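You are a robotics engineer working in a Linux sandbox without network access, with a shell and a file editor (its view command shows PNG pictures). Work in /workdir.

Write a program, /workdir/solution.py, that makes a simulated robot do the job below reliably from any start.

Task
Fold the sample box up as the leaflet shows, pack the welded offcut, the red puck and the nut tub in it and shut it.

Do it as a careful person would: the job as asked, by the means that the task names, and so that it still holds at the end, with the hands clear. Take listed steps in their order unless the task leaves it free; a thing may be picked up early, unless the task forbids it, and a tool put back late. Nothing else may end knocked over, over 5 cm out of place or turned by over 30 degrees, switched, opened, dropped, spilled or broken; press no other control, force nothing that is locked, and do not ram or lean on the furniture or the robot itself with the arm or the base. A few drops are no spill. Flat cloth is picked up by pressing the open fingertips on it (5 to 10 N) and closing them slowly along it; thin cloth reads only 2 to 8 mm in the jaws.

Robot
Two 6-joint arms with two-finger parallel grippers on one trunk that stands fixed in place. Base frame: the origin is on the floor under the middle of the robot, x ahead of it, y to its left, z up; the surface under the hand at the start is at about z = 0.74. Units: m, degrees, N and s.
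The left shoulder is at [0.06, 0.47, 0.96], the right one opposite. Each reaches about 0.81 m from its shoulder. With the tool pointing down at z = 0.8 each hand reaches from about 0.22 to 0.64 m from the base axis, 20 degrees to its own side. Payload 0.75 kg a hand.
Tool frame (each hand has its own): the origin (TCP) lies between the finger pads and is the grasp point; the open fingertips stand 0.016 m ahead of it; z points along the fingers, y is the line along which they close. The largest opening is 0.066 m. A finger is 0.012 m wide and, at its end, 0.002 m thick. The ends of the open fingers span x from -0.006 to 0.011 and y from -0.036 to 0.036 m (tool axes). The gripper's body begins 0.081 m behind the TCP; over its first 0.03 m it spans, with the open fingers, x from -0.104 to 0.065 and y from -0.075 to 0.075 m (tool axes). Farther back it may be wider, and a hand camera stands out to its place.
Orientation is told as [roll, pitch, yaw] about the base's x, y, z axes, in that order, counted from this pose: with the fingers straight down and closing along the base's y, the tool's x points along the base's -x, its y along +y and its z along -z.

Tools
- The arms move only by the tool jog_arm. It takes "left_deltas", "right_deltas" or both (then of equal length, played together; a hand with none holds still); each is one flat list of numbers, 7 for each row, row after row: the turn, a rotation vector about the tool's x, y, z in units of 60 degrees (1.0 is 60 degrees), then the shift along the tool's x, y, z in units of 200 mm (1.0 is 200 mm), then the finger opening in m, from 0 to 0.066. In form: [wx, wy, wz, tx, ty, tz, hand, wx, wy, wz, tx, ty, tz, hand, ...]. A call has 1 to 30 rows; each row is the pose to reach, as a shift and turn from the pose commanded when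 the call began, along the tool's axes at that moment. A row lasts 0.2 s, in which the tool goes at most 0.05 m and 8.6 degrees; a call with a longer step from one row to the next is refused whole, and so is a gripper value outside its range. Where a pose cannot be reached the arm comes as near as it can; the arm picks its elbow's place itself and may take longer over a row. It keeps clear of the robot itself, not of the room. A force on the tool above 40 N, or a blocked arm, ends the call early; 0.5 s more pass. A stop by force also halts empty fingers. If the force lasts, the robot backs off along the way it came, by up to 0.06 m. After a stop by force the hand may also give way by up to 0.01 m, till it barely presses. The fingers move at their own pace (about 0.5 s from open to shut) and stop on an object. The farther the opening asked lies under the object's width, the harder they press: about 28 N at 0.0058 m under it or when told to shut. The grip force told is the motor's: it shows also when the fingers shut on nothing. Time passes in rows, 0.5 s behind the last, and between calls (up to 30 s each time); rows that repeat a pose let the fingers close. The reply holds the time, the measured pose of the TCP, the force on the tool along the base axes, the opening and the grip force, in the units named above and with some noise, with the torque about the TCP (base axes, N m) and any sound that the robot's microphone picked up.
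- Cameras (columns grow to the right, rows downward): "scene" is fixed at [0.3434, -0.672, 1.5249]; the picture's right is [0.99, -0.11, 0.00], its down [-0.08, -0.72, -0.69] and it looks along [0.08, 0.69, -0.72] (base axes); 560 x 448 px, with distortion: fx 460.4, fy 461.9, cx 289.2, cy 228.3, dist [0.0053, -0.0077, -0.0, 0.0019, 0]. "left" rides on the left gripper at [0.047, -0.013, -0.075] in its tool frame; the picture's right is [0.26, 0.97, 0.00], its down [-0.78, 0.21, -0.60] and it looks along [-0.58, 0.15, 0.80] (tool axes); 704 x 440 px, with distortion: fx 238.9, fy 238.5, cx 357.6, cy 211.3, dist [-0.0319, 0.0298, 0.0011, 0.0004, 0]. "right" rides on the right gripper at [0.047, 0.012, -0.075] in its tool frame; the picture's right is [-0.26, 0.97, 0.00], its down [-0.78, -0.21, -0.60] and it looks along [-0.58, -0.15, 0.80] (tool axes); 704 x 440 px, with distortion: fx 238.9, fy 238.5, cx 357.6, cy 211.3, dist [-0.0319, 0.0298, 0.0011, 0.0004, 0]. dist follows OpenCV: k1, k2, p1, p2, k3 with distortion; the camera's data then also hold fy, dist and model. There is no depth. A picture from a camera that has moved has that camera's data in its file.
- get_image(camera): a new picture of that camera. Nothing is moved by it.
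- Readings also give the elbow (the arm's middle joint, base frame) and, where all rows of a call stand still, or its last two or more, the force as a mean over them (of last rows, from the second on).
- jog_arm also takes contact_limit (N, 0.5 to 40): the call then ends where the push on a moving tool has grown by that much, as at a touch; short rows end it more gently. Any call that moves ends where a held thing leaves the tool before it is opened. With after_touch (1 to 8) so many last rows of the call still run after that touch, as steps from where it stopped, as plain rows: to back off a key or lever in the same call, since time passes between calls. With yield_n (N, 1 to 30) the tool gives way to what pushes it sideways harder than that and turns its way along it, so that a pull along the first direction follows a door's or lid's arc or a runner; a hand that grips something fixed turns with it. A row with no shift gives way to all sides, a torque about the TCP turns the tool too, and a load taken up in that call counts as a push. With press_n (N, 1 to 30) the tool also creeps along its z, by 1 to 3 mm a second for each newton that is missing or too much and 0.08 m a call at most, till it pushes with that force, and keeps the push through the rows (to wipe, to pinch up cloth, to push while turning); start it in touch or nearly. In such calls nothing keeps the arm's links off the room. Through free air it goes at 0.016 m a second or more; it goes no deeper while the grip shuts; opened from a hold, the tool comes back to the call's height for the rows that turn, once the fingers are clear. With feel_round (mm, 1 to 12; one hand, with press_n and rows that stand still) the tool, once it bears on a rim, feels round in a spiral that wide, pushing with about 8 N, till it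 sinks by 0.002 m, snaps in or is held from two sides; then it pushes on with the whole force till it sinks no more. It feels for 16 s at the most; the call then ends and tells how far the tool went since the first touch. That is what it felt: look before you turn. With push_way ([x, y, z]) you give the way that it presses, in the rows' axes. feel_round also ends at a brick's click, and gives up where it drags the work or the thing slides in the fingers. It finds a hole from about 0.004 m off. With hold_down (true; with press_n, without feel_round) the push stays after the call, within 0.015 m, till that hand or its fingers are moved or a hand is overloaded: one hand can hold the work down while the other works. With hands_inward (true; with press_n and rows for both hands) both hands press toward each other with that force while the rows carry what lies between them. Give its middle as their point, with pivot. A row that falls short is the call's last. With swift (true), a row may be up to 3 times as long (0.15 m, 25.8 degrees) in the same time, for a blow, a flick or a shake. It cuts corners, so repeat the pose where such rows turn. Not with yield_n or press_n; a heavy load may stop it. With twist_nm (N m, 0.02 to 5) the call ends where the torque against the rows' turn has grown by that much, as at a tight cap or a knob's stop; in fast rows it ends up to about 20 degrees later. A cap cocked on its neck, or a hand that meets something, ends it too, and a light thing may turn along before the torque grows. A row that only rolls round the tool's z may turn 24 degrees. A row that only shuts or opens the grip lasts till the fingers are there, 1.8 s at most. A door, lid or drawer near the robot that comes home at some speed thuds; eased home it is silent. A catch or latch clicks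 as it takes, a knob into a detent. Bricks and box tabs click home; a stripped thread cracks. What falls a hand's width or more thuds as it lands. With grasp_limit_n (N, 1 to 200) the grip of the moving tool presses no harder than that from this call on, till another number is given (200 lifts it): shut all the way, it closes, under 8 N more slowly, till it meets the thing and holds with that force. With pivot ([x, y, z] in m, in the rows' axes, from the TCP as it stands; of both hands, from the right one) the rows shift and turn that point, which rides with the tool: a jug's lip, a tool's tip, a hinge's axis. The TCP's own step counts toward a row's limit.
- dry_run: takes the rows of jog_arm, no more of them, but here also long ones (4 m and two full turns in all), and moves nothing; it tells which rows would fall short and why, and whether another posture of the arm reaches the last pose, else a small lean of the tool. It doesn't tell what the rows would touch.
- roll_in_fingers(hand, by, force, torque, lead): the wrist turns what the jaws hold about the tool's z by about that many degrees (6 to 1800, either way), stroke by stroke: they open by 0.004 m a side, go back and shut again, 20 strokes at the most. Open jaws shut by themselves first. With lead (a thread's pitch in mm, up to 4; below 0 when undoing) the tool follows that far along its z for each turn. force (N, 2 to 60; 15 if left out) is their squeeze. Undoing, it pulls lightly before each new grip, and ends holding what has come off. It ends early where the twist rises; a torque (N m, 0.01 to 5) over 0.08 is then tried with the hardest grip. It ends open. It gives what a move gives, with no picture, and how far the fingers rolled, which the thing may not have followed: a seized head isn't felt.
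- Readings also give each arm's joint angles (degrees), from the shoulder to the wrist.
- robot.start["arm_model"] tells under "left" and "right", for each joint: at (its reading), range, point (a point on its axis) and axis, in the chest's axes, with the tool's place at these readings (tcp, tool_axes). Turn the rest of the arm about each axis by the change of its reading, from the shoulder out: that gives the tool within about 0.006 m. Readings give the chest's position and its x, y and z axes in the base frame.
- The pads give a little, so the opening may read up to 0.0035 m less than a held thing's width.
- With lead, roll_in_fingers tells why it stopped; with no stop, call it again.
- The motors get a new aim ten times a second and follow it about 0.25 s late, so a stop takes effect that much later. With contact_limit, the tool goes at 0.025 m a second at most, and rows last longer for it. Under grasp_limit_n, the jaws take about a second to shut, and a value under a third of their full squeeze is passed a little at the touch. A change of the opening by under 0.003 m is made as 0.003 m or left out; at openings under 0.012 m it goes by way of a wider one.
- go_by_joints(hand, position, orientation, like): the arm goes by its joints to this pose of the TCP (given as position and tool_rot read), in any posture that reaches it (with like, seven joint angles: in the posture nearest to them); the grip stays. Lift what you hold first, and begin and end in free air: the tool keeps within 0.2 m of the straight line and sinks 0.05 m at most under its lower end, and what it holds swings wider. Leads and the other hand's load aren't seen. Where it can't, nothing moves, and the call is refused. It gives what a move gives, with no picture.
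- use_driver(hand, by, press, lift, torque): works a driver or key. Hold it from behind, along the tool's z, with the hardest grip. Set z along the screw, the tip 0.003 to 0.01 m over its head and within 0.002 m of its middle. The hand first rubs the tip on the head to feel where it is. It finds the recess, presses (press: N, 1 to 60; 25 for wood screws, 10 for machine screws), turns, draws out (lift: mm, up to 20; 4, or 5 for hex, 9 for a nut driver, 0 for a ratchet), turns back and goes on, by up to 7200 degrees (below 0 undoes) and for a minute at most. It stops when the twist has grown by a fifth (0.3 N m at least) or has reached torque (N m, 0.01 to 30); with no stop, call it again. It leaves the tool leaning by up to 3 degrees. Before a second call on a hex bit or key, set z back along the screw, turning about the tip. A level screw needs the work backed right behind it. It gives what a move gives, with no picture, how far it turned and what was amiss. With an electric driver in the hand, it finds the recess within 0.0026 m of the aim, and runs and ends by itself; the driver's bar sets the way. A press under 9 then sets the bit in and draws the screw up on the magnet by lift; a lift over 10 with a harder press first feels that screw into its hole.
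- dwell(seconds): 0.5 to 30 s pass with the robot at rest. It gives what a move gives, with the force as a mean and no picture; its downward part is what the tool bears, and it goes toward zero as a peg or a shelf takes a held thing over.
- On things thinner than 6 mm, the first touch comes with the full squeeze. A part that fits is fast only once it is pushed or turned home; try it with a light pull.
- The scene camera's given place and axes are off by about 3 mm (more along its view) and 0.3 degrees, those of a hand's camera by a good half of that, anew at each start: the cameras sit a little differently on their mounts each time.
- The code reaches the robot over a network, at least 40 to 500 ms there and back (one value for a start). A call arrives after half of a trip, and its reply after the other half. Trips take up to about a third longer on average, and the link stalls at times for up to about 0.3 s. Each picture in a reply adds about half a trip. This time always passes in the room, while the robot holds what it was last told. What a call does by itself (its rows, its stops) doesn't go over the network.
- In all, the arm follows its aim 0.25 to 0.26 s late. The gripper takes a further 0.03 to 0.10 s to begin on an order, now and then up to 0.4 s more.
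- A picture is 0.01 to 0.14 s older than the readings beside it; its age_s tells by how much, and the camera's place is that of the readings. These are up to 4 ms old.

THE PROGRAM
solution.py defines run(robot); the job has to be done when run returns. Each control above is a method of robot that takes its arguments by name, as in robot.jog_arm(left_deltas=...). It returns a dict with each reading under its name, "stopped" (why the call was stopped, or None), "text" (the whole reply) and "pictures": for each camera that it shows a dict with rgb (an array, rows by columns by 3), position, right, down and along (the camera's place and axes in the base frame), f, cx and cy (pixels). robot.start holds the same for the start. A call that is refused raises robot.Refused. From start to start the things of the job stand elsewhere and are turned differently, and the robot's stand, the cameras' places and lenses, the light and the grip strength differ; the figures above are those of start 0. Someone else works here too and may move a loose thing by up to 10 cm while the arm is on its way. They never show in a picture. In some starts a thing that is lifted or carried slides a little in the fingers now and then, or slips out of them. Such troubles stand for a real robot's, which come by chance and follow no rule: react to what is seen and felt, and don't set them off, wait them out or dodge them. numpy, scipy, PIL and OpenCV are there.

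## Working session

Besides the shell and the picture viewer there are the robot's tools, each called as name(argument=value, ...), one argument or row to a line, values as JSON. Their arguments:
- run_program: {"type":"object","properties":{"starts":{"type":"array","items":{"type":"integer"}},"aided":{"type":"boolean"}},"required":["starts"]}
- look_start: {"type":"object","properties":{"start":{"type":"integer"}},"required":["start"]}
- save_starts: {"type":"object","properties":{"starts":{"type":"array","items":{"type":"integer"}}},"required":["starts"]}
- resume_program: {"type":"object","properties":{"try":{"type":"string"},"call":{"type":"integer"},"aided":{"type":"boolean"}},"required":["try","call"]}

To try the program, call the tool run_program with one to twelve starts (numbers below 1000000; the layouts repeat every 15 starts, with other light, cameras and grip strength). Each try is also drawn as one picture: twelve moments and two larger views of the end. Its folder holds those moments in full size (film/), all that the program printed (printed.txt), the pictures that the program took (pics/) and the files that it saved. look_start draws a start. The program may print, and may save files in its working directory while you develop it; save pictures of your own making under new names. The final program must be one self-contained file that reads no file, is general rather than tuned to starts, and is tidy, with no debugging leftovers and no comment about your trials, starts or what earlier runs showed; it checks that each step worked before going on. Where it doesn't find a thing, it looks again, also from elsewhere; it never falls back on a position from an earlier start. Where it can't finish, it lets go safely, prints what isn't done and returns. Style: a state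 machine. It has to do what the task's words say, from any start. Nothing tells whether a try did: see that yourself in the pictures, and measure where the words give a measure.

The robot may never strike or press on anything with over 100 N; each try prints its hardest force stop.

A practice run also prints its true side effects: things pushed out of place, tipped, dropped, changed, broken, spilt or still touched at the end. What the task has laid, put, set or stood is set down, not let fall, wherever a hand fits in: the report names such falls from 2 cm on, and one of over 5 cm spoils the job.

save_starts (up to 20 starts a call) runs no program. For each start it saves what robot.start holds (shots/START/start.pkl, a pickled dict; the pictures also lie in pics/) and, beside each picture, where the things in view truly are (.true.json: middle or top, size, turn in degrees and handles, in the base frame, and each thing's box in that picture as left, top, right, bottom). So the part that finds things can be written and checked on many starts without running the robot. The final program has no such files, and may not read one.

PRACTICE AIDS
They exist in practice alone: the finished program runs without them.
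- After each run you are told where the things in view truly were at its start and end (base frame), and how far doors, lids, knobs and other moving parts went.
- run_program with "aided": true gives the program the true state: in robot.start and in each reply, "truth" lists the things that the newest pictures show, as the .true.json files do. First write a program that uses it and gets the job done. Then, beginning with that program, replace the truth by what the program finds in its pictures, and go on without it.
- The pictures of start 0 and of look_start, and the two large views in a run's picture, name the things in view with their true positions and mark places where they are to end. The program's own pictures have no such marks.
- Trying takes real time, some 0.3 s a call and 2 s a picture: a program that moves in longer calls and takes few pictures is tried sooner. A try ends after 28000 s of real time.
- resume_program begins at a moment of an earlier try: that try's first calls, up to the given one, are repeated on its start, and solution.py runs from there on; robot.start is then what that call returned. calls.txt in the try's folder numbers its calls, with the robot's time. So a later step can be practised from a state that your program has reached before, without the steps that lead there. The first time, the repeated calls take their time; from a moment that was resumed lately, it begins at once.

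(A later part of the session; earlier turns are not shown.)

```bash
cd /workdir/dev; cat core.py
```

```text
import contextlib
import itertools

import cv2
import numpy as np
from scipy.ndimage import map_coordinates
from scipy.optimize import least_squares
from scipy.spatial.distance import cdist
from scipy.spatial.transform import Rotation

# Lengths are in millimetres, angles in degrees and forces in newtons throughout.

HANDS = ('left', 'right')
X, Y, Z = np.eye(3)
TABLE = 740.0


def other(hand):
    return 'left' if hand == 'right' else 'right'


def vec(*v):
    return np.array(v, float)


def unit(v):
    return np.asarray(v, float) / np.linalg.norm(v)


def rot(v):
    """Rotation matrix of a rotation vector."""
    return cv2.Rodrigues(np.radians(np.asarray(v, float)))[0]


def rotvec(R):
    return Rotation.from_matrix(R).as_rotvec(degrees=True)


def sin(a):
    return np.sin(np.radians(a))


def cos(a):
    return np.cos(np.radians(a))


def atan2(y, x):
    return np.degrees(np.arctan2(y, x))


def acos(c):
    return np.degrees(np.arccos(np.clip(c, -1, 1)))


def wrap(a):
    return (a + 180) % 360 - 180


def orthonormal(M):
    u, _, vt = np.linalg.svd(np.asarray(M, float))
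    return u @ vt


def frame(z, y):
    """Tool axes with the fingers along z, closing as nearly along y as can be."""
    z = unit(z)
    y = unit(y - z * (z @ y))
    return np.c_[np.cross(y, z), y, z]


# ---------------------------------------------------------------- arm kinematics

SHOULDER = {'left': vec(60, 470, 960), 'right': vec(60, -470, 960)}
JOINT_SIGN = {'left': -1.0, 'right': 1.0}
UPPER_ARM, ELBOW_BEND, FOREARM, WRIST_TO_TCP = np.hypot(300, 60), atan2(60, 300), 300.0, 199.7
FLANGE = np.array([[0, 0, 1.0], [0, 1, 0], [-1, 0, 0]])
FINGERS_DOWN = np.diag([-1.0, 1.0, -1.0])
JOINT_RANGE = np.array([[-175, 175], [-104, 70], [2, 178], [-175, 175], [-105, 126], [-175, 175]])
EASY_RANGE = np.array([[-160, 160], [-96, 66], [6, 170], [-145, 145], [8, 118], [-162, 162]])
DEGREE_WORTH = vec(2, 1.5, 1.5, 2, 2, 2)                             # what a degree to a joint's limit counts in mm of room
JOINT_STIFFNESS = 1000 * np.radians(vec(48, 280, 280, 78, 40, 10))   # N mm a degree


def forward(hand, q):
    """TCP, tool axes, and the Jacobian (shift and turn of the TCP for a degree of each joint)."""
    s = JOINT_SIGN[hand]
    waist = rot(Z * s * q[0])
    elbow = SHOULDER[hand] + waist @ rot(Y * (q[1] + ELBOW_BEND)) @ Z * UPPER_ARM
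    forearm = waist @ rot(Y * (q[1] + q[2] - 90))
    wrist = elbow + forearm @ X * FOREARM
    rolled = forearm @ rot(X * s * q[3])
    R = rolled @ rot(Y * q[4]) @ rot(X * s * q[5]) @ FLANGE
    p = wrist + WRIST_TO_TCP * R[:, 2]
    axes = np.array([s * Z, waist @ Y, waist @ Y, s * forearm @ X, rolled @ Y, s * R[:, 2]])
    arms = p - np.array([SHOULDER[hand], SHOULDER[hand], elbow, wrist, wrist, wrist])
    return p, R, np.r_[np.radians(np.cross(axes, arms)).T, axes.T]


def inverse(hand, p, R, near=None):
    s = JOINT_SIGN[hand]
    w = p - WRIST_TO_TCP * R[:, 2] - SHOULDER[hand]
    d = np.linalg.norm(w)
    waist = atan2(w[1], w[0])
    shoulder = atan2(np.hypot(w[0], w[1]), w[2]) - ELBOW_BEND \
        - acos((UPPER_ARM ** 2 + d * d - FOREARM ** 2) / (2 * UPPER_ARM * d))
    elbow = acos((d * d - UPPER_ARM ** 2 - FOREARM ** 2) / (2 * UPPER_ARM * FOREARM)) + ELBOW_BEND
    M = (rot(Z * waist) @ rot(Y * (shoulder + elbow - 90))).T @ R @ FLANGE.T
    q = vec(s * waist, shoulder, elbow, s * atan2(M[1, 0], -M[2, 0]), acos(M[0, 0]), s * atan2(M[0, 1], M[0, 2]))
    flipped = np.r_[q[:3], wrap(q[3] + 180), -q[4], wrap(q[5] + 180)]
    return flipped if near is not None and abs(flipped - near).sum() < abs(q - near).sum() else q


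def stretch(hand, p, R):
    """Distance from the shoulder to the wrist."""
    return np.linalg.norm(p - WRIST_TO_TCP * R[:, 2] - SHOULDER[hand])


def servo_lag(q):
    """How far each joint rests from its command: a sag, and half the width of its friction band."""
    reach = UPPER_ARM * sin(q[1] + ELBOW_BEND) + FOREARM * sin(q[1] + q[2])
    lowering, raising = 0.22, 1.65 + (reach - 380) * 0.005
    return vec(0, (raising + lowering) / 2, 0.42, 0, 0.1, 0), vec(0.08, (raising - lowering) / 2, 0.55, 0.2, 0.25, 0.15)


# ---------------------------------------------------------------- the box

CARD = 3.0


class Panel:
    """A piece of the blank. Box axes: from the middle of the base, y toward the lid, z up from the table."""

    def __init__(self, parent, pivot, axis, outline):
        self.parent, self.axis = parent, np.asarray(axis, float)
        self.pivot = vec(*pivot, CARD / 2)
        self.outline = np.array(outline, float)


def whole(half):
    return half + [(-x, y) for x, y in half[::-1]]


def lay_out_blank():
    panels = {
        'base': Panel(None, (0, 0), Z, whole([(84, -59.2), (84, 59)])),
        'front': Panel('base', (0, -59.2), -X, whole([(84, -59.2), (85.5, -64), (85.5, -96.4)])),
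        'top': Panel('front', (0, -96.4), -X, whole([(81.2, -96.4), (81.2, -103.1)])),
        'inner': Panel('top', (0, -103.1), -X, whole([(81.2, -103.1), (78.4, -138), (63, -138), (61.6, -141),
                                                      (30, -141), (28.6, -138)])),
        'back': Panel('base', (0, 59), X, whole([(84, 59), (84, 96)])),
        'lid': Panel('back', (0, 96), X, whole([(79.7, 96), (79.7, 204)])),
        'flap': Panel('lid', (0, 204), X, whole([(74.5, 204), (63.3, 232.7)])),
    }
    for s in (1, -1):
        def mirrored(points):
            return [(s * x, y) for x, y in points]
        panels['side', s] = Panel('base', (84 * s, 0), -s * Y, mirrored([(84, -56.2), (120.9, -56.2), (120.9, 56.2), (84, 56.2)]))
        panels['front ear', s] = Panel(('side', s), (0, -55.7), -X, mirrored([(87, -56.2), (87, -103), (109, -103), (119, -83), (119, -56.2)]))
        panels['back ear', s] = Panel(('side', s), (0, 55.7), X, mirrored([(87, 56.2), (87, 100.1), (109, 100.1), (119, 80.2), (119, 56.2)]))
        panels['wing', s] = Panel('lid', (79.5 * s, 0), -s * Y, mirrored([(79.7, 197.5), (108.4, 186.5), (108.4, 134.6), (102.8, 122.9), (96.9, 113.7),
                                                                          (91.2, 107.7), (85.2, 103.8), (79.7, 102.7)]))
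    return panels


PANELS = lay_out_blank()
NAMES = list(PANELS)
HINGES = NAMES[1:]


def chain(name):
    return [] if name == 'base' else chain(PANELS[name].parent) + [name]


MOVED_BY = {name: [number for number, panel in enumerate(NAMES) if name in chain(panel)] for name in HINGES}


def place_panels(angles, origin=np.zeros(3), axes=np.eye(3)):
    """Rotation and shift that take each panel from the flat blank to its place."""
    placed = {'base': (axes, origin)}
    for name in HINGES:
        panel = PANELS[name]
        R, t = placed[panel.parent]
        turn = rot(panel.axis * angles.get(name, 0.0))
        placed[name] = (R @ turn, t + R @ (panel.pivot - turn @ panel.pivot))
    return placed


def inside(outline, points):
    a, b = outline, np.roll(outline, -1, 0)
    x, y = points[:, :1], points[:, 1:2]
    crossing = a[:, 0] + (y - a[:, 1]) * (b[:, 0] - a[:, 0]) / (b[:, 1] - a[:, 1] + 1e-12)
    return (((a[:, 1] > y) != (b[:, 1] > y)) & (x < crossing)).sum(1) % 2 == 1


def sample_edges(step=4.0):
    """Points along the panels' edges: panel number, place on the blank, and outward normal."""
    rows = []
    for number, panel in enumerate(PANELS.values()):
        for a, b in zip(panel.outline, np.roll(panel.outline, -1, 0)):
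            length = np.linalg.norm(b - a)
            if length < 8:
                continue
            normal = vec(b[1] - a[1], a[0] - b[0]) / length
            if inside(panel.outline, ((a + b) / 2 + normal)[None])[0]:
                normal = -normal
            for share in np.linspace(2.5 / length, 1 - 2.5 / length, max(2, int(length / step))):
                rows.append((number, *(a + (b - a) * share), CARD / 2, *normal, 0))
    rows = np.array(rows)
    return rows[:, 0].astype(int), rows[:, 1:4], rows[:, 4:7]


EDGE_PANEL, EDGE_POINT, EDGE_NORMAL = sample_edges()


def cast(placed, eye, targets):
    """For each ray from the eye to a target and each panel: at what share of the way the ray meets it (inf if never)."""
    hits = np.full((len(targets), len(NAMES)), np.inf)
    for number, name in enumerate(NAMES):
        R, t = placed[name]
        start = (eye - t) @ R
        ways = (targets - eye) @ R
        for level in (CARD, 0.0) if start[2] < CARD / 2 else (0.0, CARD):
            share = (level - start[2]) / (ways[:, 2] + 1e-12)
            met = (share > 0) & inside(PANELS[name].outline, start[:2] + share[:, None] * ways[:, :2])
            hits[met, number] = share[met]
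    return hits


# ---------------------------------------------------------------- cameras

MOUNT = {
    'left': (vec(47, -12.5, -75), orthonormal([[0.2574, -0.7752, -0.5769], [0.9663, 0.2064, 0.1537], [0, -0.597, 0.8022]])),
    'right': (vec(47, 12.5, -75), orthonormal([[-0.2554, -0.7753, -0.5777], [0.9668, -0.2052, -0.152], [0, -0.5973, 0.802]])),
}
TIP = vec(3.5, 0, 16.4)   # middle of the closed fingertips, in tool axes


class View:
    """A picture, with the lens and the place of its camera; for a hand's camera, also the hand and its joints' readings."""

    def __init__(self, picture, gain=1, hand=None, q=None):
        self.rgb, self.hand, self.q = np.float32(gain) * picture['rgb'], hand, q
        self.eye = 1000 * np.array(picture['position'], float)
        self.axes = orthonormal(np.array([picture['right'], picture['down'], picture['along']]).T)
        self.told = self.eye, self.axes
        self.K = np.array([[picture['f'], 0, picture['cx']], [0, picture.get('fy', picture['f']), picture['cy']], [0, 0, 1.0]])
        self.dist = np.array(picture.get('dist', np.zeros(5)), float)

    def project(self, points):
        c = (points - self.eye) @ self.axes
        depth = np.maximum(c[..., 2], 0.1)
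        x, y = c[..., 0] / depth, c[..., 1] / depth
        k1, k2, p1, p2, k3 = self.dist
        r2 = np.minimum(x * x + y * y, 6)
        gain = 1 + r2 * (k1 + r2 * (k2 + r2 * k3))
        u = x * gain + 2 * p1 * x * y + p2 * (r2 + 2 * x * x)
        v = y * gain + p1 * (r2 + 2 * y * y) + 2 * p2 * x * y
        return np.stack([self.K[0, 0] * u + self.K[0, 2], self.K[1, 1] * v + self.K[1, 2]], -1)

    def rays(self, pixels):
        flat = cv2.undistortPointsIter(np.asarray(pixels, float).reshape(-1, 1, 2), self.K, self.dist, None, None, (3, 30, 1e-9))
        return np.c_[flat.reshape(-1, 2), np.ones(len(flat))] @ self.axes.T

    def on_level(self, pixels, z):
        rays = self.rays(pixels)
        return self.eye + rays * ((z - self.eye[2]) / rays[:, 2])[:, None]

    def colours(self, pixels):
        at = [pixels[..., 1], pixels[..., 0]]
        return np.stack([map_coordinates(self.rgb[..., k], at, order=1) for k in range(3)], -1)

    def normals(self, points, along, outward):
        """Pixels of points on edges, and the edges' outward normals in the picture."""
        pixels = self.project(points)
        tangent = self.project(points + 0.1 * along) - pixels
        normal = np.c_[tangent[:, 1], -tangent[:, 0]] / (np.linalg.norm(tangent, axis=1)[:, None] + 1e-9)
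        return pixels, normal * np.sign(((self.project(points + 0.1 * outward) - pixels) * normal).sum(1))[:, None]

    def find_steps(self, pixels, normals, reach, accept):
        """How far along each normal the nearest strong step in colour lies that `accept` allows (nan if none)."""
        half = 5
        offsets = np.arange(-np.ceil(reach.max()) - half / 2, np.ceil(reach.max()) + half / 2 + 0.1, 0.5)
        across = np.c_[normals[:, 1], -normals[:, 0]][:, None]
        line = pixels[:, None] + offsets[None, :, None] * normals[:, None]
        colour = sum(self.colours(line + k * across) for k in (-1, 0, 1)) / 3
        within, beyond = colour[:, :-2 * half], colour[:, 2 * half:]
        middle = offsets[half:-half]
        strength = np.linalg.norm(colour[:, half + 2:2 - half] - colour[:, half - 2:-half - 2], axis=-1)
        peak = np.zeros(strength.shape, bool)
        peak[:, 1:-1] = (strength[:, 1:-1] >= strength[:, :-2]) & (strength[:, 1:-1] >= strength[:, 2:])
        allowed = peak & accept(within, beyond) & (abs(middle) <= reach[:, None]) & (strength > 7)
        score = np.where(allowed, np.minimum(strength, 40) * (1.3 - abs(middle) / reach[:, None]), 0)
        best, rows = np.clip(score.argmax(1), 1, len(middle) - 2), np.arange(len(pixels))
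        a, b, c = (strength[rows, best + k] for k in (-1, 0, 1))
        found = middle[best] + 0.25 * (a - c) / np.minimum(a - 2 * b + c, -1e-6)
        return np.where(score.max(1) > 0, found, np.nan)


def is_dark(c):
    return c.max(-1) < 62


def is_card(c):
    r, g, b = np.moveaxis(c, -1, 0)
    return (r > 1.05 * g) & (r < 1.5 * g) & (b < 0.9 * g) & (b > 0.45 * g) & (r > 55)


def is_green(c):
    r, g, b = np.moveaxis(c, -1, 0)
    return (g > 1.17 * r) & (g > b) & (g > 30)


def is_red(c):
    r, g, b = np.moveaxis(c, -1, 0)
    return (r > 1.3 * b) & (r + 1.2 * b > 2.5 * g) & (r > 55)


def is_yellow(c):
    r, g, b = np.moveaxis(c, -1, 0)
    return (b < 0.53 * g) & (r > 0.9 * g) & (r < 1.7 * g - 0.9 * b) & (g > 70)


def is_colourless(c):
    return ~(is_green(c) | is_card(c) | is_red(c) | is_yellow(c))


def is_gripper(c):
    return is_dark(c) & is_colourless(c)


def white_balance(picture):
    """The gains for red, green and blue that give the table its usual colour in a camera's pictures."""
    c = cv2.blur(np.asarray(picture['rgb'], np.float32), (5, 5))
    table = c[(c[..., 1] > 1.08 * c[..., 0]) & (c[..., 1] > c[..., 2]) & (c[..., 1] > 40)]
    return np.clip(vec(87.5, 125, 99.5) / np.median(table, 0), 0.7, 1.5) if len(table) > 10000 else np.ones(3)


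def finger_lines(opening):
    """Points, directions and outward sides of the edges that the hand's camera sees of its fingers."""
    rows = []
    for s in (1, -1):
        gap = opening / 2
        rows += [(x, s * gap, 16.5, *X, *Z) for x in np.linspace(0, 7, 8)]
        rows += [(-1.35 - 0.359 * d, s * (gap + 0.098 * d), 16.56 - d, 0.359, -0.098 * s, 1, *-X) for d in np.linspace(3, 42, 14)]
        rows += [(8.23 + 0.213 * d, s * (gap + 2.76 + 0.395 * d), 16.56 - d, 0.213, 0.395 * s, -1, *X) for d in np.linspace(3, 25, 12)]
    rows = np.array(rows)
    return rows[:, :3], rows[:, 3:6], rows[:, 6:]


def calibrate_mount(hand, picture, opening):
    """Where the camera sits on the hand, told by the outline of the open fingers."""
    view = View(picture, white_balance(picture))
    points, along, outward = finger_lines(opening)

    def seat(x):
        view.eye, view.axes = MOUNT[hand][0] + x[:3], rot(x[3:]) @ MOUNT[hand][1]

    x = np.zeros(6)
    for reach, scale in ((11, 3), (4, 1), (2, 0.3)):
        seat(x)
        pixels, normals = view.normals(points, along, outward)
        steps = view.find_steps(pixels, normals, np.full(len(points), reach),
                                lambda a, b: (a.max(-1) < 80) & (b.max(-1) > a.max(-1) + 25))
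        seen = np.isfinite(steps)
< truncated lines 365-515 >
...tolerance in ((30, 6), (18, 3), (10, 1.5), (5, 0.8), (3, 0.5), (2, 0.4)):
            index, pixels, normals, change, on_card = self.edges(view, self.seat(view))
            if len(index) < 8:
                self.x = prior
                return np.zeros(0, int), np.zeros(0, int)
            reach = np.clip(3 * np.sqrt(((change @ self.cov) * change).sum(1)), 2, limit)
            steps = view.find_steps(pixels, normals, reach, lambda a, b: is_card(a) & np.where(
                on_card[:, None], is_card(b), ~is_card(b) & (is_green(b) | ~is_dark(b))))
            seen = np.isfinite(steps)
            H, steps, noise = change[seen], steps[seen], np.where(on_card[seen], 2.5, 1.0) * (0.6 + tolerance)
            update = np.zeros(STATE_SIZE)
            for easing in (3, 1.5, 1, 1):
                weight = 1 / (1 + ((steps - H @ update) / (tolerance * easing)) ** 2) / noise ** 2
                total = information + H.T @ (weight[:, None] * H)
                update = np.linalg.solve(total, H.T @ (weight * steps) + information @ (prior - self.x))
            self.x += update
        self.cov = np.linalg.inv(total)
        self.seat(view)
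        seen[seen] = abs(steps - H @ update) < 1
        hidden = is_colourless(view.colours(pixels - 3 * normals)) | is_gripper(view.colours(pixels + 2.5 * normals))
        return EDGE_PANEL[index[seen]], EDGE_PANEL[index[seen | ~(hidden | on_card)]]

    def support(self, views, name, angle):
        """How well some views bear out that a crease stands near an angle."""
        trial = self.copy()
        trial.expect(name, angle, 7)
        counts = [[np.isin(panels, MOVED_BY[name]).sum() for panels in trial.absorb(view)] for view in views]
        fitting, sought = np.sum(counts, 0)
        return fitting / (sought + 8)

    def guess(self, views, name, angles):
        self.expect(name, max(angles, key=lambda angle: self.support(views, name, angle)), 7)


# ---------------------------------------------------------------- moving the arms

OPEN = 66.0
MOST_LEAD = vec(3, 0.7, 0.7, 1.5, 1.5, 1)


class Trouble(Exception):
    """A move or a step did not go as planned."""


class Aim:
    """What a hand is to do: its TCP, tool axes, finger opening, and the force that it puts on something with a finger."""

    def __init__(self, p, R, opening, push=(0, 0, 0), finger=0):
        self.p, self.R, self.opening, self.push, self.finger = np.asarray(p, float), R, opening, np.asarray(push, float), finger

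    @staticmethod
    def tip(point, R, opening, finger=0, push=(0, 0, 0)):
        """With the end of one finger (+1 or -1), or the middle between both (0), at a point."""
        return Aim(point - R @ (TIP + Y * finger * opening / 2), R, opening, push, finger)

    def fingertip(self, finger=0):
        return self.p + self.R @ (TIP + Y * finger * self.opening / 2)

    def but(self, shift=(0, 0, 0), opening=None, push=None):
        return Aim(self.p + shift, self.R, self.opening if opening is None else opening, self.push if push is None else push, self.finger)

    def lowest_tip(self):
        slope = self.R[2, 1] * self.opening
        return self.fingertip(-np.sign(slope) * (abs(slope) > 0.5))

    def toward(self, goal, share):
        def mix(a, b):
            return a + (b - a) * share
        return Aim(mix(self.p, goal.p), self.R @ rot(share * rotvec(self.R.T @ goal.R)),
                   mix(self.opening, goal.opening), mix(self.push, goal.push), goal.finger)


class Arm:
    def __init__(self, hand, reply):
        self.hand = hand
        self.read(reply)
        self.wanted = self.q.copy()                    # joint readings aimed at
        self.sent = self.q - servo_lag(self.q)[0]      # joint angles of the last command
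        self.way = np.zeros(6)                         # which way each joint last went
        self.aimed_opening, self.push = min(self.opening, OPEN), np.zeros(3)
        self.resting = self.q.copy()                   # `wanted`, without the part that makes the push
        self.lead = np.zeros(6)                        # added to the command to overcome a load

    def read(self, reply):
        hand = self.hand
        R = Rotation.from_euler('xyz', reply[hand + '_tool_rot'], degrees=True).as_matrix() @ FINGERS_DOWN
        self.q = inverse(hand, 1000 * np.array(reply[hand + '_position']), R, np.delete(reply[hand + '_joint angles'], 2))
        self.opening, self.grip = 1000 * reply[hand + '_opening'], reply[hand + '_grasp_force']
        self.force = np.array(reply[hand + '_force'])

    def command(self, belief, aim):
        """The joint angles and the opening to command for an aim, led so as to make up for the joints' sag and friction."""
        self.resting = q = belief.joints(self.hand, aim.p, aim.R, self.resting)
        load = np.r_[aim.push / np.radians(1), np.cross(aim.fingertip(aim.finger) - aim.p, aim.push)]
        q = q + forward(self.hand, q)[2].T @ load / JOINT_STIFFNESS
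        self.way = np.clip(self.way + (q - self.wanted) / 0.15, -1, 1)
        sag, band = servo_lag(q)
        self.wanted, self.sent = q, q + self.lead - sag + band * self.way * max(0, 1 - np.linalg.norm(aim.push) / 14)
        self.aimed_opening, self.push = aim.opening, aim.push
        return np.r_[self.sent, aim.opening]

    def settle(self):
        """In free air the readings tell where the command really lies."""
        sag, band = servo_lag(self.q)
        middle = self.q - sag
        self.sent = np.where(abs(self.way) > 0.99, middle + band * self.way,
                             np.clip(self.sent, middle - 1.3 * band, middle + 1.3 * band))
        self.wanted = self.q.copy()

    def lean_in(self, gain=0.9):
        """Lead the command by what a load has held the joints back."""
        self.lead = np.clip(self.lead + gain * (self.resting - self.q), -MOST_LEAD, MOST_LEAD)

    def halt(self):
        self.sent, self.wanted, self.resting = self.q.copy(), self.q.copy(), self.q.copy()
        self.way, self.push, self.lead = np.zeros(6), np.zeros(3), np.zeros(6)


def way_between(hand, a, b, step, turn):
    """How many rows a hand needs from one aim to another, and its aim at each share of the way.
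    Where the forearm has to roll far, the tool turns as the joints take it."""
    first, last = inverse(hand, a.p, a.R), inverse(hand, b.p, b.R)
    angle = np.linalg.norm(rotvec(a.R.T @ b.R))

    def aim_at(share):
        aim = a.toward(b, share)
        if max(abs(last - first)[[3, 5]]) > 40:
            aim.R = forward(hand, first + (last - first) * share)[1] if share < 1 else b.R
        return aim if share == 1 else within_reach(hand, aim)
    return max(np.linalg.norm(b.p - a.p) / step, angle / turn, abs(last - first).max() / 12, np.linalg.norm(b.push - a.push) / 4), aim_at


def rows_needed(hand, a, b):
    """How many rows jog_arm needs from one command to another."""
    (p, R, _), (next_p, next_R, _) = forward(hand, a[:6]), forward(hand, b[:6])
    return max(np.linalg.norm(next_p - p) / 44, np.linalg.norm(rotvec(R.T @ next_R)) / 7.8, abs(b - a)[:6].max() / 16)


def jog_rows(hand, commands):
    """The rows that take a hand from the first of some commands through the others."""
    start, axes, _ = forward(hand, commands[0][:6])
    rows = []
    for command in commands[1:]:
        p, R, _ = forward(hand, command[:6])
        rows += [*rotvec(axes.T @ R) / 60, *(p - start) @ axes / 200, np.clip(command[6], 0, OPEN) / 1000]
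    return [float(value) for value in rows]


def shares(count):
    count = max(1, int(np.ceil(count - 1e-6)))
    return np.arange(1, count + 1) / count


class Body:
    """The robot: moves its hands to aims given in true places, and keeps the belief up to date with its pictures."""

    def __init__(self, robot):
        self.robot = robot
        self.arms = {hand: Arm(hand, robot.start) for hand in HANDS}
        self.gains = {camera: white_balance(picture) for camera, picture in robot.start['pictures'].items()}
        self.belief = Belief()
        self.clicks = 0

    def call(self, control, **arguments):
        reply = getattr(self.robot, control)(**arguments)
        self.clicks += str(reply.get('heard')).count('click')
        if 'left_position' in reply:
            for arm in self.arms.values():
                arm.read(reply)
        return reply

    def aim(self, hand):
        arm = self.arms[hand]
        return Aim(*self.belief.tool(hand, arm.resting)[:2], arm.aimed_opening, arm.push)

    def actual(self, hand):
        arm = self.arms[hand]
        return Aim(*self.belief.tool(hand, arm.q)[:2], arm.opening)

    def move(self, paths, step=25.0, turn=6.0, stay=0, free=False, **options):
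        """Take each hand through its list of aims (of equal length), at most `step` mm and `turn` degrees a row."""
        hands = list(paths)
        stations = list(zip(*([self.aim(hand), *paths[hand]] for hand in hands)))
        rows = []
        for before, after in zip(stations, stations[1:]):
            counts, ways = zip(*(way_between(hand, a, b, step, turn) for hand, a, b in zip(hands, before, after)))
            rows += [[way(share) for way in ways] for share in shares(max(counts))]
        for row in rows:
            for hand, aim in zip(hands, row):
                if not reachable(hand, aim):
                    raise Trouble(f'the {hand} hand cannot reach {aim.p.round()}')
        arms = [self.arms[hand] for hand in hands]
        commands = [np.array([np.r_[arm.sent, arm.aimed_opening] for arm in arms])]
        for arm in arms:
            arm.lead = arm.lead * (not free)
        for row in rows + rows[-1:] * stay:
            last, new = commands[-1], np.array([arm.command(self.belief, aim) for arm, aim in zip(arms, row)])
            commands += [last + (new - last) * share for share in shares(max(map(rows_needed, hands, last, new)))]
        for first in range(0, len(commands) - 1, 30):
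            batch = np.array(commands[first:first + 31])
            reply = self.jog({hand: jog_rows(hand, batch[:, k]) for k, hand in enumerate(hands)}, options)
        if free:
            for arm in arms:
                arm.settle()
        return reply

    def jog(self, rows, options):
        try:
            reply = self.call('jog_arm', **{hand + '_deltas': deltas for hand, deltas in rows.items()}, **options)
            halted, why = HANDS * bool(reply['stopped']), reply['stopped']
            if not why and any('out of reach' in key for key in reply):
                halted, why = list(rows), 'an arm fell short'
        except self.robot.Refused as refusal:
            halted, why = list(rows), str(refusal)
        for hand in halted:
            self.arms[hand].halt()
        if why:
            raise Trouble(why)
        return reply

    def miss(self, hand):
        return np.linalg.norm(self.actual(hand).p - self.aim(hand).p)

    def reach(self, goals, within=1.5, **options):
        """Move through free air, and correct until the hands are there."""
        for _ in range(3):
            self.move({hand: [goal] for hand, goal in goals.items()}, free=True, **options)
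            goals = {hand: goal for hand, goal in goals.items() if self.miss(hand) > within}
            if not goals:
                break

    def shove(self, paths, **options):
        """Move against a light load, and make up for how far the hands were held back."""
        self.move(paths, **options)
        for hand in paths:
            self.arms[hand].lean_in()

    def view(self, camera):
        picture = self.call('get_image', camera=camera)['pictures'][camera]
        view = View(picture, self.gains[camera], *((camera, self.arms[camera].q) if camera in HANDS else ()))
        self.belief.seat(view)
        return view


def within_reach(hand, aim):
    """The aim, drawn toward the shoulder if it lies too far from it."""
    excess = stretch(hand, aim.p, aim.R) - 594
    return aim.but(unit(SHOULDER[hand] - (aim.p - WRIST_TO_TCP * aim.R[:, 2])) * excess) if excess > 0 else aim


def reachable(hand, aim, margin=0.0):
    q = inverse(hand, aim.p, aim.R)
    return stretch(hand, aim.p, aim.R) < 600 - margin \
        and bool(((q > JOINT_RANGE[:, 0] + 2 + margin / 2) & (q < JOINT_RANGE[:, 1] - 2 - margin / 2)).all())


# ---------------------------------------------------------------- room for the hands

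FINGER_SPHERES = np.array([(x, s * y, z, r) for x, y, z, r in (
    (-1.5, 4.3, 4, 4), (6.5, 4.3, 4, 4), (-4.5, 7.7, -10, 6), (7.5, 7.7, -10, 6), (-8, 13, -30, 9.5), (8, 13, -30, 9.5), (0, 21, -57, 19))
    for s in (1, -1)])
BODY_SPHERES = np.array([(0, y, -97, 22) for y in (-55, -28, 0, 28, 55)]
                        + [(-84, 0, -104, 29), (-48, 0, -115, 24), (48, 0, -86, 24), (0, 0, -135, 36), (0, 0, -170, 36), (0, 0, -200, 40)], float)
HAND_SPHERES = np.r_[FINGER_SPHERES, BODY_SPHERES]
JAW_SIDE = np.r_[np.sign(FINGER_SPHERES[:, 1]), np.zeros(len(BODY_SPHERES))]
GAP_WORTH = np.where(HAND_SPHERES[:, 2] > -35, 4, 2)   # the fingers are placed more surely than the wrist


def hand_spheres(aim):
    """The gripper and wrist, without the last of the fingertips, as rows of centre and radius."""
    centres = HAND_SPHERES[:, :3] + np.outer(JAW_SIDE, Y) * aim.opening / 2
    return np.c_[aim.p + centres @ aim.R.T, HAND_SPHERES[:, 3]]


def gaps(spheres, others):
    return (cdist(spheres[:, :3], others[:, :3]) - others[:, 3]).min(1, initial=np.inf) - spheres[:, 3]


def gap_between(spheres, others):
    return gaps(spheres, others).min()


def freedom(hand, aim, obstacles):
    """The least of the margins, in mm, that an aim leaves to the arm's limits, the table, the robot's plate and obstacles."""
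    margin = 590 - stretch(hand, aim.p, aim.R)
    if margin <= 0:
        return margin
    q = inverse(hand, aim.p, aim.R)
    spheres = hand_spheres(aim)
    centres, radii = spheres[:, :3], spheres[:, 3]
    to_plate = np.hypot(np.maximum(centres[:, 0] - 177, 0), np.maximum(centres[:, 2] - 830, 0)) - radii
    return min(margin, (DEGREE_WORTH * np.minimum(q - EASY_RANGE[:, 0], EASY_RANGE[:, 1] - q)).min(), to_plate.min() - 18,
               3 * ((centres[:, 2] - radii)[12:].min() - TABLE - 6), (GAP_WORTH * gaps(spheres, obstacles)).min())


def tool_axes(across, lean=0.0, roll=0.0, flip=1):
    """Fingers that close along the level direction `across`, with the wrist first leaned along
    Z x across by `lean` and then rolled toward `across` by `roll`. Finger `flip` is on the side of `across`."""
    along = np.cross(Z, across)
    return rot(along * roll) @ frame(-Z * cos(lean) - along * sin(lean), flip * across)


def touch(point, R, opening, finger=0, push=(0, 0, 0), normal=Z):
    """The aim that brings the foremost corner of a fingertip to a point of a surface with that normal."""
    corners = np.array([(x, y * s, 0) for x in (-4.8, 4.8) for y in (0, 2.6) for s in ([finger] if finger else [1, -1])]) @ R.T
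    return Aim.tip(point - normal * (corners @ normal).min(), R, opening, finger, push)
```

```bash
cd /workdir/dev; sed -n 360,520p core.py
```

```text
        seat(x)
        pixels, normals = view.normals(points, along, outward)
        steps = view.find_steps(pixels, normals, np.full(len(points), reach),
                                lambda a, b: (a.max(-1) < 80) & (b.max(-1) > a.max(-1) + 25))
        seen = np.isfinite(steps)

        def misfit(x):
            seat(x)
            return np.r_[(((view.project(points) - pixels) * normals).sum(1) - steps)[seen], 0.2 * x[:3], 3 * x[3:]]
        x = least_squares(misfit, x, loss='soft_l1', f_scale=scale).x
    seat(x)
    return view.eye, view.axes


# ---------------------------------------------------------------- what is known of the box and the arms

POSE, PLACE, ANGLES = slice(0, 6), [0, 1, 5], slice(6, 6 + len(HINGES))
ARM = {'left': slice(21, 30), 'right': slice(30, 39)}
SCENE, JITTER, STATE_SIZE = slice(39, 45), slice(45, 51), 51
SLOT = {name: ANGLES.start + k for k, name in enumerate(HINGES)}


class Belief:
    """Gaussian estimate of the box's pose, its hinge angles, the arms' joint offsets and the scene camera's seat."""

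    def __init__(self):
        self.x = np.zeros(STATE_SIZE)
        self.x[2] = TABLE
        spread = np.full(STATE_SIZE, 0.02)
        spread[SCENE] = [4, 4, 4, 0.35, 0.35, 0.35]
        for hand in HANDS:
            spread[ARM[hand]] = [0.8, 0.8, 0.8, 2, 1.5, 2.5, 3, 3, 3]
        self.cov = np.diag(spread ** 2)
        self.mount = dict(MOUNT)

    def copy(self):
        twin = Belief()
        twin.adopt(self)
        return twin

    def adopt(self, source):
        self.x, self.cov, self.mount = source.x.copy(), source.cov.copy(), source.mount

    def at(self, place):
        """A copy with the box lying at a place (x, y, heading)."""
        twin = self.copy()
        twin.x[PLACE] = place
        return twin

    def reset(self, index, value, spread):
        index = np.arange(STATE_SIZE)[index]
        self.x[index], self.cov[index], self.cov[:, index] = value, 0, 0
        self.cov[index, index] = np.square(spread)

    def loosen(self, shift, turn):
        """Allow for the box having slid on the table."""
        self.cov[PLACE, PLACE] += vec(shift, shift, turn) ** 2

    def doubt(self, spread, names=HINGES):
        """Allow for creases having given way."""
        slots = [SLOT[name] for name in names]
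        self.cov[slots, slots] += spread ** 2

    def expect(self, name, angle, spread):
        self.reset(SLOT[name], angle, spread)

    def angle(self, name):
        return self.x[SLOT[name]]

    def way_to(self, place):
        return vec(*(place[:2] - self.x[:2]), wrap(place[2] - self.x[5]))

    @property
    def angles(self):
        return dict(zip(HINGES, self.x[ANGLES]))

    @property
    def origin(self):
        return self.x[:3].copy()

    @property
    def axes(self):
        return rot(vec(self.x[3], self.x[4], 0)) @ rot(Z * self.x[5])

    def to_world(self, point):
        return self.origin + np.asarray(point, float) @ self.axes.T

    def to_box(self, point):
        return (point - self.origin) @ self.axes

    def placed(self):
        return place_panels(self.angles, self.origin, self.axes)

    def tool(self, hand, q):
        offsets = self.x[ARM[hand]]
        p, R, jacobian = forward(hand, q + offsets[:6])
        return p + offsets[6:], R, jacobian

    def joints(self, hand, p, R, near=None):
        offsets = self.x[ARM[hand]]
        return inverse(hand, p - offsets[6:], R, near) - offsets[:6]

    def seat(self, view):
        """Put the view's camera where the estimate has it. Returns how it shifts and turns with the state."""
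        change = np.zeros((6, STATE_SIZE))
        if not view.hand:
            view.eye, view.axes = view.told[0] + self.x[SCENE][:3], rot(self.x[SCENE][3:]) @ view.told[1]
            change[:, SCENE] = np.eye(6)
            return change
        p, R, jacobian = self.tool(view.hand, view.q)
        arm = R @ self.mount[view.hand][0]
        view.eye, view.axes = p + arm + self.x[JITTER][:3], rot(self.x[JITTER][3:]) @ R @ self.mount[view.hand][1]
        jacobian[:3] += np.radians(np.cross(jacobian[3:].T, arm)).T
        change[:, ARM[view.hand]] = np.c_[jacobian, np.eye(6)[:, :3]]
        change[:, JITTER] = np.eye(6)
        return change

    def edges(self, view, camera_change):
        """The box's edges that the view should show: pixels, normals, their change with the state, and whether card lies behind."""
        placed = self.placed()
        R = np.array([placed[name][0] for name in NAMES])[EDGE_PANEL]
        t = np.array([placed[name][1] for name in NAMES])[EDGE_PANEL]
        points = np.einsum('nij,nj->ni', R, EDGE_POINT) + t
        outward, up = np.einsum('nij,nj->ni', R, EDGE_NORMAL), R[:, :, 2]
        along = np.cross(up, outward)
        _, normals = view.normals(points, along, outward)
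        lean = ((view.project(points + up) - view.project(points)) * normals).sum(1)
        points = points + up * np.sign(lean)[:, None] * CARD / 2
        pixels = view.project(points)
        gradient = np.stack([((view.project(points + 0.05 * e) - pixels) * normals).sum(1) / 0.05 for e in np.eye(3)], 1)
        scale = np.linalg.norm(gradient, axis=1) + 1e-9
        height, width = view.rgb.shape[:2]
        shown = (pixels.min(1) > 5) & (pixels[:, 0] < width - 6) & (pixels[:, 1] < height - 6) \
            & ((points - view.eye) @ view.axes[:, 2] > 25)
        sideways = gradient / scale[:, None] ** 2
        distance = np.linalg.norm(points - view.eye, axis=1)
        shown &= (1 - cast(placed, view.eye, points + 0.5 * sideways).min(1)) * distance < 2.5
        behind = np.minimum(cast(placed, view.eye, points + 1.5 * sideways).min(1), cast(placed, view.eye, points + 4 * sideways).min(1))
        on_card = np.isfinite(behind)
        shown &= ~on_card | ((behind - 1) * distance > 5)

        def turning(pivot):
            return np.radians(np.cross(points - pivot, gradient))
        change = -np.c_[gradient, turning(view.eye)] @ camera_change
        change[:, POSE] += np.c_[gradient, turning(self.origin)]
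        for name in HINGES:
            R, t = placed[name]
            change[:, SLOT[name]] = np.isin(EDGE_PANEL, MOVED_BY[name]) * (turning(R @ PANELS[name].pivot + t) @ (R @ PANELS[name].axis))
        return np.nonzero(shown)[0], pixels[shown], normals[shown], change[shown], on_card[shown]

    def absorb(self, view):
        """Fit the estimate to the edges in a view. Returns the panel numbers of the edge points that fit,
        and of those that were looked for where nothing hides them."""
        self.reset(JITTER, 0, [0.4, 0.4, 0.4, 0.06, 0.06, 0.06])
        prior, information = self.x.copy(), np.linalg.inv(self.cov)
        for limit, tolerance in ((30, 6), (18, 3), (10, 1.5), (5, 0.8), (3, 0.5), (2, 0.4)):
            index, pixels, normals, change, on_card = self.edges(view, self.seat(view))
            if len(index) < 8:
                self.x = prior
                return np.zeros(0, int), np.zeros(0, int)
            reach = np.clip(3 * np.sqrt(((change @ self.cov) * change).sum(1)), 2, limit)
```

```bash
cd /workdir/dev; sed -n 1,330p steps.py
```

```text
from sight import *

# ---------------------------------------------------------------- getting about, and moving the box

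PRESS = 19.0      # holds the card down whichever way the joints' friction acts
HOLD = 15.0       # holds a pinched wall down
GAPE = 58.0       # the opening with which the fingers go down over a wall
AMPLE = 12.0      # so much room to every limit is enough
NO_PUSH = np.zeros(3)
NOTHING = np.zeros((0, 4))


def surface_points(number, spacing=11):
    grid = np.mgrid[-121:121:spacing, -141:233:spacing].reshape(2, -1).T
    grid = grid[inside(PANELS[NAMES[number]].outline, grid)]
    return np.r_[np.c_[grid, np.full(len(grid), CARD / 2)], EDGE_POINT[EDGE_PANEL == number][::2]]


SURFACE = {name: surface_points(number) for number, name in enumerate(NAMES)}


def kind(name):
    return name if isinstance(name, str) else name[0]


def outward(name):
    """The way from a panel's crease to its far edge on the flat blank."""
    return np.cross(Z, PANELS[name].axis)


def depth(name):
    """How far a panel reaches from its crease."""
    return ((PANELS[name].outline - PANELS[name].pivot[:2]) @ outward(name)[:2]).max()


def crease_spots(name, beyond=0.0):
    """Places along a crease at which to work on it, so far beyond it."""
    places = {'side': (0, -35, 35), 'wing': (160, 145, 175), 'front ear': (98,), 'back ear': (101,)}.get(kind(name), (0, -40, 40))
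    along = abs(PANELS[name].axis) * (name[1] if 'ear' in kind(name) else 1)
    return [PANELS[name].pivot * [1, 1, 0] + along * place + outward(name) * beyond for place in places]


def parked(hand):
    side = np.sign(SHOULDER[hand][1])
    return Aim([330, side * 330, 980], rot(Z * -side * 30) @ FINGERS_DOWN, OPEN)


def carried(aim, before, after):
    """The aim that lies to the box after a change as it did before."""
    return Aim(after.to_world(before.to_box(aim.p)), after.axes @ before.axes.T @ aim.R, aim.opening, aim.push)


def leaning(hand, point, lean, swing=0.0):
    """Tool axes with the wrist leaned from over a point toward the shoulder, or `swing` beside that way."""
    way = point - SHOULDER[hand]
    return rot(Z * (atan2(way[1], way[0]) + swing)) @ rot(-Y * lean) @ FINGERS_DOWN


def swept(aims):
    return np.concatenate([hand_spheres(aim) for aim in aims])


def ranked(options):
    """The options (room, cost, plan) that have room, the best mix of room and cost first."""
    return sorted((option for option in options if option[0] > 0), key=lambda option: option[1] - min(option[0], 30))


def paired(first, second, plan):
    """The option that needs two others, one for each hand."""
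    room = min(first[0], second[0], 30)
    return room, first[1] + second[1] + room - (min(first[0], 30) + min(second[0], 30)) / 2, plan


class Hands(Eyes):
    """Finds room for the hands, takes them from place to place, and lays the box where a step needs it."""

    def __init__(self, robot):
        super().__init__(robot)
        self.surroundings = NOTHING
        self.setbacks = 0      # in the present step; each makes the choice of how to do it more varied
        self.chance = np.random.default_rng(0)

    def angle(self, name):
        return self.belief.angle(name)

    def take_stock(self, but=None):
        """Note what there is to keep clear of, besides the box."""
        loose = [item.spheres(item.pose) for item in self.items if item.pose is not None and item is not but]
        self.surroundings = np.concatenate([self.table.obstacles, *loose])

    def card_points(self, angles=None, without=None):
        placed = place_panels({**self.belief.angles, **(angles or {})}, self.belief.origin, self.belief.axes)
        points = np.concatenate([SURFACE[name] @ R.T + t for name, (R, t) in placed.items() if without not in chain(name)])
        return np.c_[points, np.full(len(points), CARD / 2)]

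    def box_points(self, angles=None, without=None):
        """What stands up of the box or lies in it, as spheres."""
        points = self.card_points(angles, without)
        packed = [item.spheres(self.in_box(item.seat)) for item in self.items if item.seat is not None]
        return np.concatenate([points[points[:, 2] > TABLE + 12], *packed])

    def room(self, hand, aims, obstacles=NOTHING):
        """The least margin that some aims leave; where a hand presses down, the table has to be under it."""
        obstacles = np.r_[self.surroundings, obstacles]
        least = np.inf
        for aim in aims:
            least = min(least, freedom(hand, aim, obstacles))
            if aim.push[2] < -8:
                least = min(least, 2 * (self.table.margin(aim.lowest_tip()) - 5))
            if least <= 0:
                break
        return least

    def choose(self, options, what):
        options = ranked((room, cost + self.chance.uniform(0, 8 * self.setbacks), plan) for room, cost, plan in options)
        if not options:
            raise Trouble(f'no room to {what}')
        self.tell(what, *options[0])  # dev
        return options[0][2]

    # ---- through free air

    def way_round(self, hand, start, goal):
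        """The aim half way between two others that keeps the hand clear of the other one."""
        middle = way_between(hand, start, goal, 1, 1)[1](0.5)
        obstacles = np.r_[self.surroundings, hand_spheres(self.aim(other(hand)))]

        def gap(via):
            return min(12, gap_between(swept([start.toward(via, 0.5), via, via.toward(goal, 0.5)]), obstacles))
        back = unit((SHOULDER[hand] - middle.p) * [1, 1, 0])
        return max((within_reach(hand, middle.but(back * far + Z * high)) for far in (0, 50, 100) for high in (0, 50)), key=gap)

    def travel(self, goals):
        """Take the hands to the goals: up, across, and down."""
        height = self.card_points()[:, 2].max() + 45
        paths = {}
        for hand, goal in goals.items():
            up, over = (within_reach(hand, aim.but(Z * max(0, height - aim.lowest_tip()[2], TABLE + 60 - aim.lowest_tip()[2])))
                        for aim in (self.aim(hand).but(push=NO_PUSH), goal))
            paths[hand] = [up, self.way_round(hand, up, over), over, goal]
        self.move(paths, step=32, turn=7, stay=1, free=True, grasp_limit_n=200)

    def park(self, *hands):
        goals = {hand: parked(hand) for hand in hands if np.linalg.norm(self.aim(hand).p - parked(hand).p) > 20}
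        if goals:
            self.travel(goals)

    def approach(self, hand, aim, height):
        """Bring a hand over an aim and look; returns the aim, moved along with what the look has corrected."""
        before = self.belief.copy()
        self.travel({hand: within_reach(hand, aim.but(Z * height, push=NO_PUSH))})
        self.look(hand)
        return carried(aim, before, self.belief)

    def let_up(self, hand, lift=0.0):
        """Take a press off, and the fingers up by `lift`."""
        eased = self.aim(hand).but(push=NO_PUSH)
        self.move({hand: [eased, within_reach(hand, eased.but(Z * lift))]}, step=15, free=lift > 10, stay=1)

    def let_go(self, hand, opening=GAPE):
        self.move({hand: [self.aim(hand).but(opening=opening, push=NO_PUSH)]}, stay=2, grasp_limit_n=200)
        self.let_up(hand, 50)

    def withdraw(self):
        """Let go of whatever the hands hold or press, and draw them back the way the fingers point."""
        self.move({hand: [self.aim(hand).but(opening=max(self.arms[hand].opening + 6, 26), push=NO_PUSH)] for hand in HANDS},
                  stay=2, grasp_limit_n=200)
        for hand in sorted(HANDS, key=lambda hand: -self.aim(hand).p[2]):
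            aim = self.aim(hand)
            if aim.p[2] < TABLE + 200:
                self.move({hand: [within_reach(hand, aim.but(25 * Z - 35 * aim.R[:, 2]))]}, step=12, free=True)
            self.park(hand)

    # ---- pressing and pinching

    def plan_pin(self, hand, spots, obstacles):
        """The ways in which a hand's closed fingers can press on one of some spots of the flat card."""
        for spot, lean, swing, spin in itertools.product(spots, (0, 12, 22, 32, 42), (0, -25, 25, -50, 50), (0, -45, 45)):
            if lean or not swing:
                point = self.belief.to_world(spot + Z * CARD)
                aim = touch(point, leaning(hand, point, lean, swing) @ rot(Z * spin), 0, push=-Z * PRESS)
                yield self.room(hand, [aim, aim.but(Z * 45)], obstacles), 0.25 * lean + 0.05 * abs(swing) + 0.05 * abs(spin), aim

    def press(self, hand, aim):
        aim = self.approach(hand, aim, 45)
        eased = aim.but(push=NO_PUSH)
        self.reach({hand: eased.but(Z * 7)}, within=2.5, step=15)
        self.move({hand: [eased, aim]}, step=4, stay=1)
        self.report('pressed', hand)  # dev

    def handles(self):
        """The raised side walls; or, while there is none, the raised ears."""
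        return [name for name in HINGES if kind(name) == 'side' and self.angle(name) > 45] \
            or [name for name in HINGES if 'ear' in kind(name) and self.angle(name) > 55 and self.angle(PANELS[name].parent) < 20]

    def pinch_aims(self, name, upright=False):
        """The ways in which a hand can take a raised wall, ear or wing by its faces, each with its cost."""
        across = self.belief.axes @ outward(name)
        spots = [spot + X * name[1] * 4 for spot in crease_spots(name)] if 'ear' in kind(name) else crease_spots(name)
        rolls = (0,) if upright or self.angle('front') > 70 else (0, 12, 24)
        for spot, lean, roll, flip in itertools.product(spots, range(-50, 51, 10), rolls, (1, -1)):
            point = self.belief.to_world(spot + Z * 6 + outward(name) * 4 * sin(roll))
            yield 0.25 * abs(lean) + 0.5 * roll, touch(point, tool_axes(across, lean, roll, flip), 0)

    def gaping(self, name, aim):
        """The open fingers before a pinch, set evenly about the panel however far that leans."""
        opened = aim.but(self.belief.axes @ outward(name) * depth(name) * cos(min(self.angle(name), 90)) / 2, GAPE, NO_PUSH)
        return opened.but(Z * (aim.fingertip() - opened.lowest_tip())[2])

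    def descent(self, name, aim):
        return [self.gaping(name, aim).but(Z * height) for height in (0, 14, 28)]

    def pinch(self, hand, name, aim):
        before = self.belief.copy()
        self.reach({hand: self.approach(hand, self.gaping(name, aim), 50)}, within=2, step=15)
        self.move({hand: [carried(aim, before, self.belief)]}, step=6, stay=2)
        self.report('pinched', hand)  # dev
        if not 0.5 < self.arms[hand].opening < 9:
            raise Trouble('the fingers did not close on the card')

    def plan_hold(self, hand, wall, obstacles):
        return ranked((self.room(hand, [way.but(push=-Z * HOLD) for way in self.descent(wall, aim)], obstacles), cost, aim)
                      for cost, aim in self.pinch_aims(wall, upright=True))

    def hold(self, hand, wall, aim):
        """Hold a side wall upright, and the box down by it."""
        self.pinch(hand, wall, aim)
        lower = self.aim(hand).but(-Z * 3)
        self.move({hand: [lower, lower.but(push=-Z * HOLD)]}, stay=1)
        self.belief.expect(wall, 89, 3)
        self.belief.loosen(3, 2)

    # ---- laying the box where a step has room

    @contextlib.contextmanager
    def imagining(self, place):
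        real, self.belief = self.belief, self.belief.at(place)
        try:
            yield
        finally:
            self.belief = real

    def clearance(self, place):
        """How far the box at a place would be from touching anything, or from tipping off the table."""
        with self.imagining(place):
            points = self.card_points()
        return min(gap_between(points[::2], self.surroundings), self.table.margin(points.mean(0)) - 25)

    def slide_path(self, place):
        """Places on the way to another: shifting and turning together, or else one after the other."""
        along = np.linspace(0, 1, 7)
        early, late = np.minimum(2 * along, 1), np.maximum(2 * along - 1, 0)
        paths = [self.belief.x[PLACE] + np.c_[shift, shift, turn] * self.belief.way_to(place)
                 for shift, turn in ((along, along), (early, late), (late, early))]
        return max(paths, key=lambda path: min(8, *map(self.clearance, path[1:-1])))

    def plan_carry(self, path):
        obstacles, later = self.box_points(), [self.belief.at(place) for place in path[:0:-2]]
        for handle, hand in itertools.product(self.handles(), HANDS):
            for cost, aim in self.pinch_aims(handle):
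                room = self.room(hand, self.descent(handle, aim), obstacles)
                if room > 0:
                    yield min(room, self.room(hand, (carried(aim, self.belief, step) for step in later))), cost, (hand, handle, aim)

    def carry(self, place):
        """Slide the box by a handle to a place, or as far toward it as one grip allows."""
        belief, path = self.belief, self.slide_path(place)
        for count in (7, 5, 3):
            options = ranked(self.plan_carry(path[:count]))
            if options and options[0][0] > 4:
                break
        hand, handle, aim = self.choose(options, 'move the box')
        self.park(other(hand))
        self.pinch(hand, handle, aim)
        aims = [carried(self.aim(hand), belief, belief.at(step)) for step in path[:count]]
        self.move({hand: [aim.but(Z * 2) for aim in aims] + aims[-1:]}, step=12, turn=4, stay=1)
        belief.x[PLACE] = path[count - 1]
        belief.loosen(6, 4)
        self.let_go(hand)
        self.look(hand)
        self.report('carried', hand, True)  # dev

    def lies_at(self, place):
        way = self.belief.way_to(place)
        return np.linalg.norm(way[:2]) < 20 and abs(way[2]) < 7

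    def find_place(self, plan, home):
        """The place nearest to a home at which a step has ample room, or else the one where it has the most."""
        def room_at(place):
            if self.clearance(place) < 2:
                return 0
            with self.imagining(place):
                return max((option[0] for option in ranked(plan())[:3]), default=0)
        offsets = sorted(itertools.product((0, 15, 30, 50, -15), (0, -25, 25), (0, -10, 10)), key=lambda way: np.linalg.norm(vec(*way) * [1, 1, 2.5]))
        tried = []
        for place in [home + offset for offset in offsets]:
            for spot in [self.belief.x[PLACE]] * bool(self.lies_at(place) and not any(self.lies_at(spot) for _, spot in tried)) + [place]:
                tried.append((room_at(spot), spot))
                if tried[-1][0] >= AMPLE - 0.25 * len(tried):
                    return spot
        return max(tried, key=lambda entry: entry[0])[1]

    def prepare(self, plan, home, what):
        """Have the box lie where a step has room, and choose how to do the step there."""
        if home is not None:
            place = self.find_place(plan, home)
            for _ in range(4):
                way = self.belief.way_to(place)
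                if np.linalg.norm(way[:2]) < 9 and abs(way[2]) < 4:
                    break
                self.carry(place)
        return self.choose(plan(), what)


# ---------------------------------------------------------------- folding

LEVEL = -2.0      # the roll at which one fingertip is on the card and the other just over the table


def spring_back(angle):
    """Where a crease comes to rest after it was folded so far."""
    return 0.59 * (angle - 15)


class Straddle:
    """Folding a flap up with one hand: one finger pins the panel that the flap is hinged to, and the
    other takes the flap's edge along by friction while the hand rolls about the pinning fingertip."""

    def __init__(self, name, hand, spot, lean, flip):
        self.hand, self.spot, self.lean, self.flip = hand, spot, lean, flip
```

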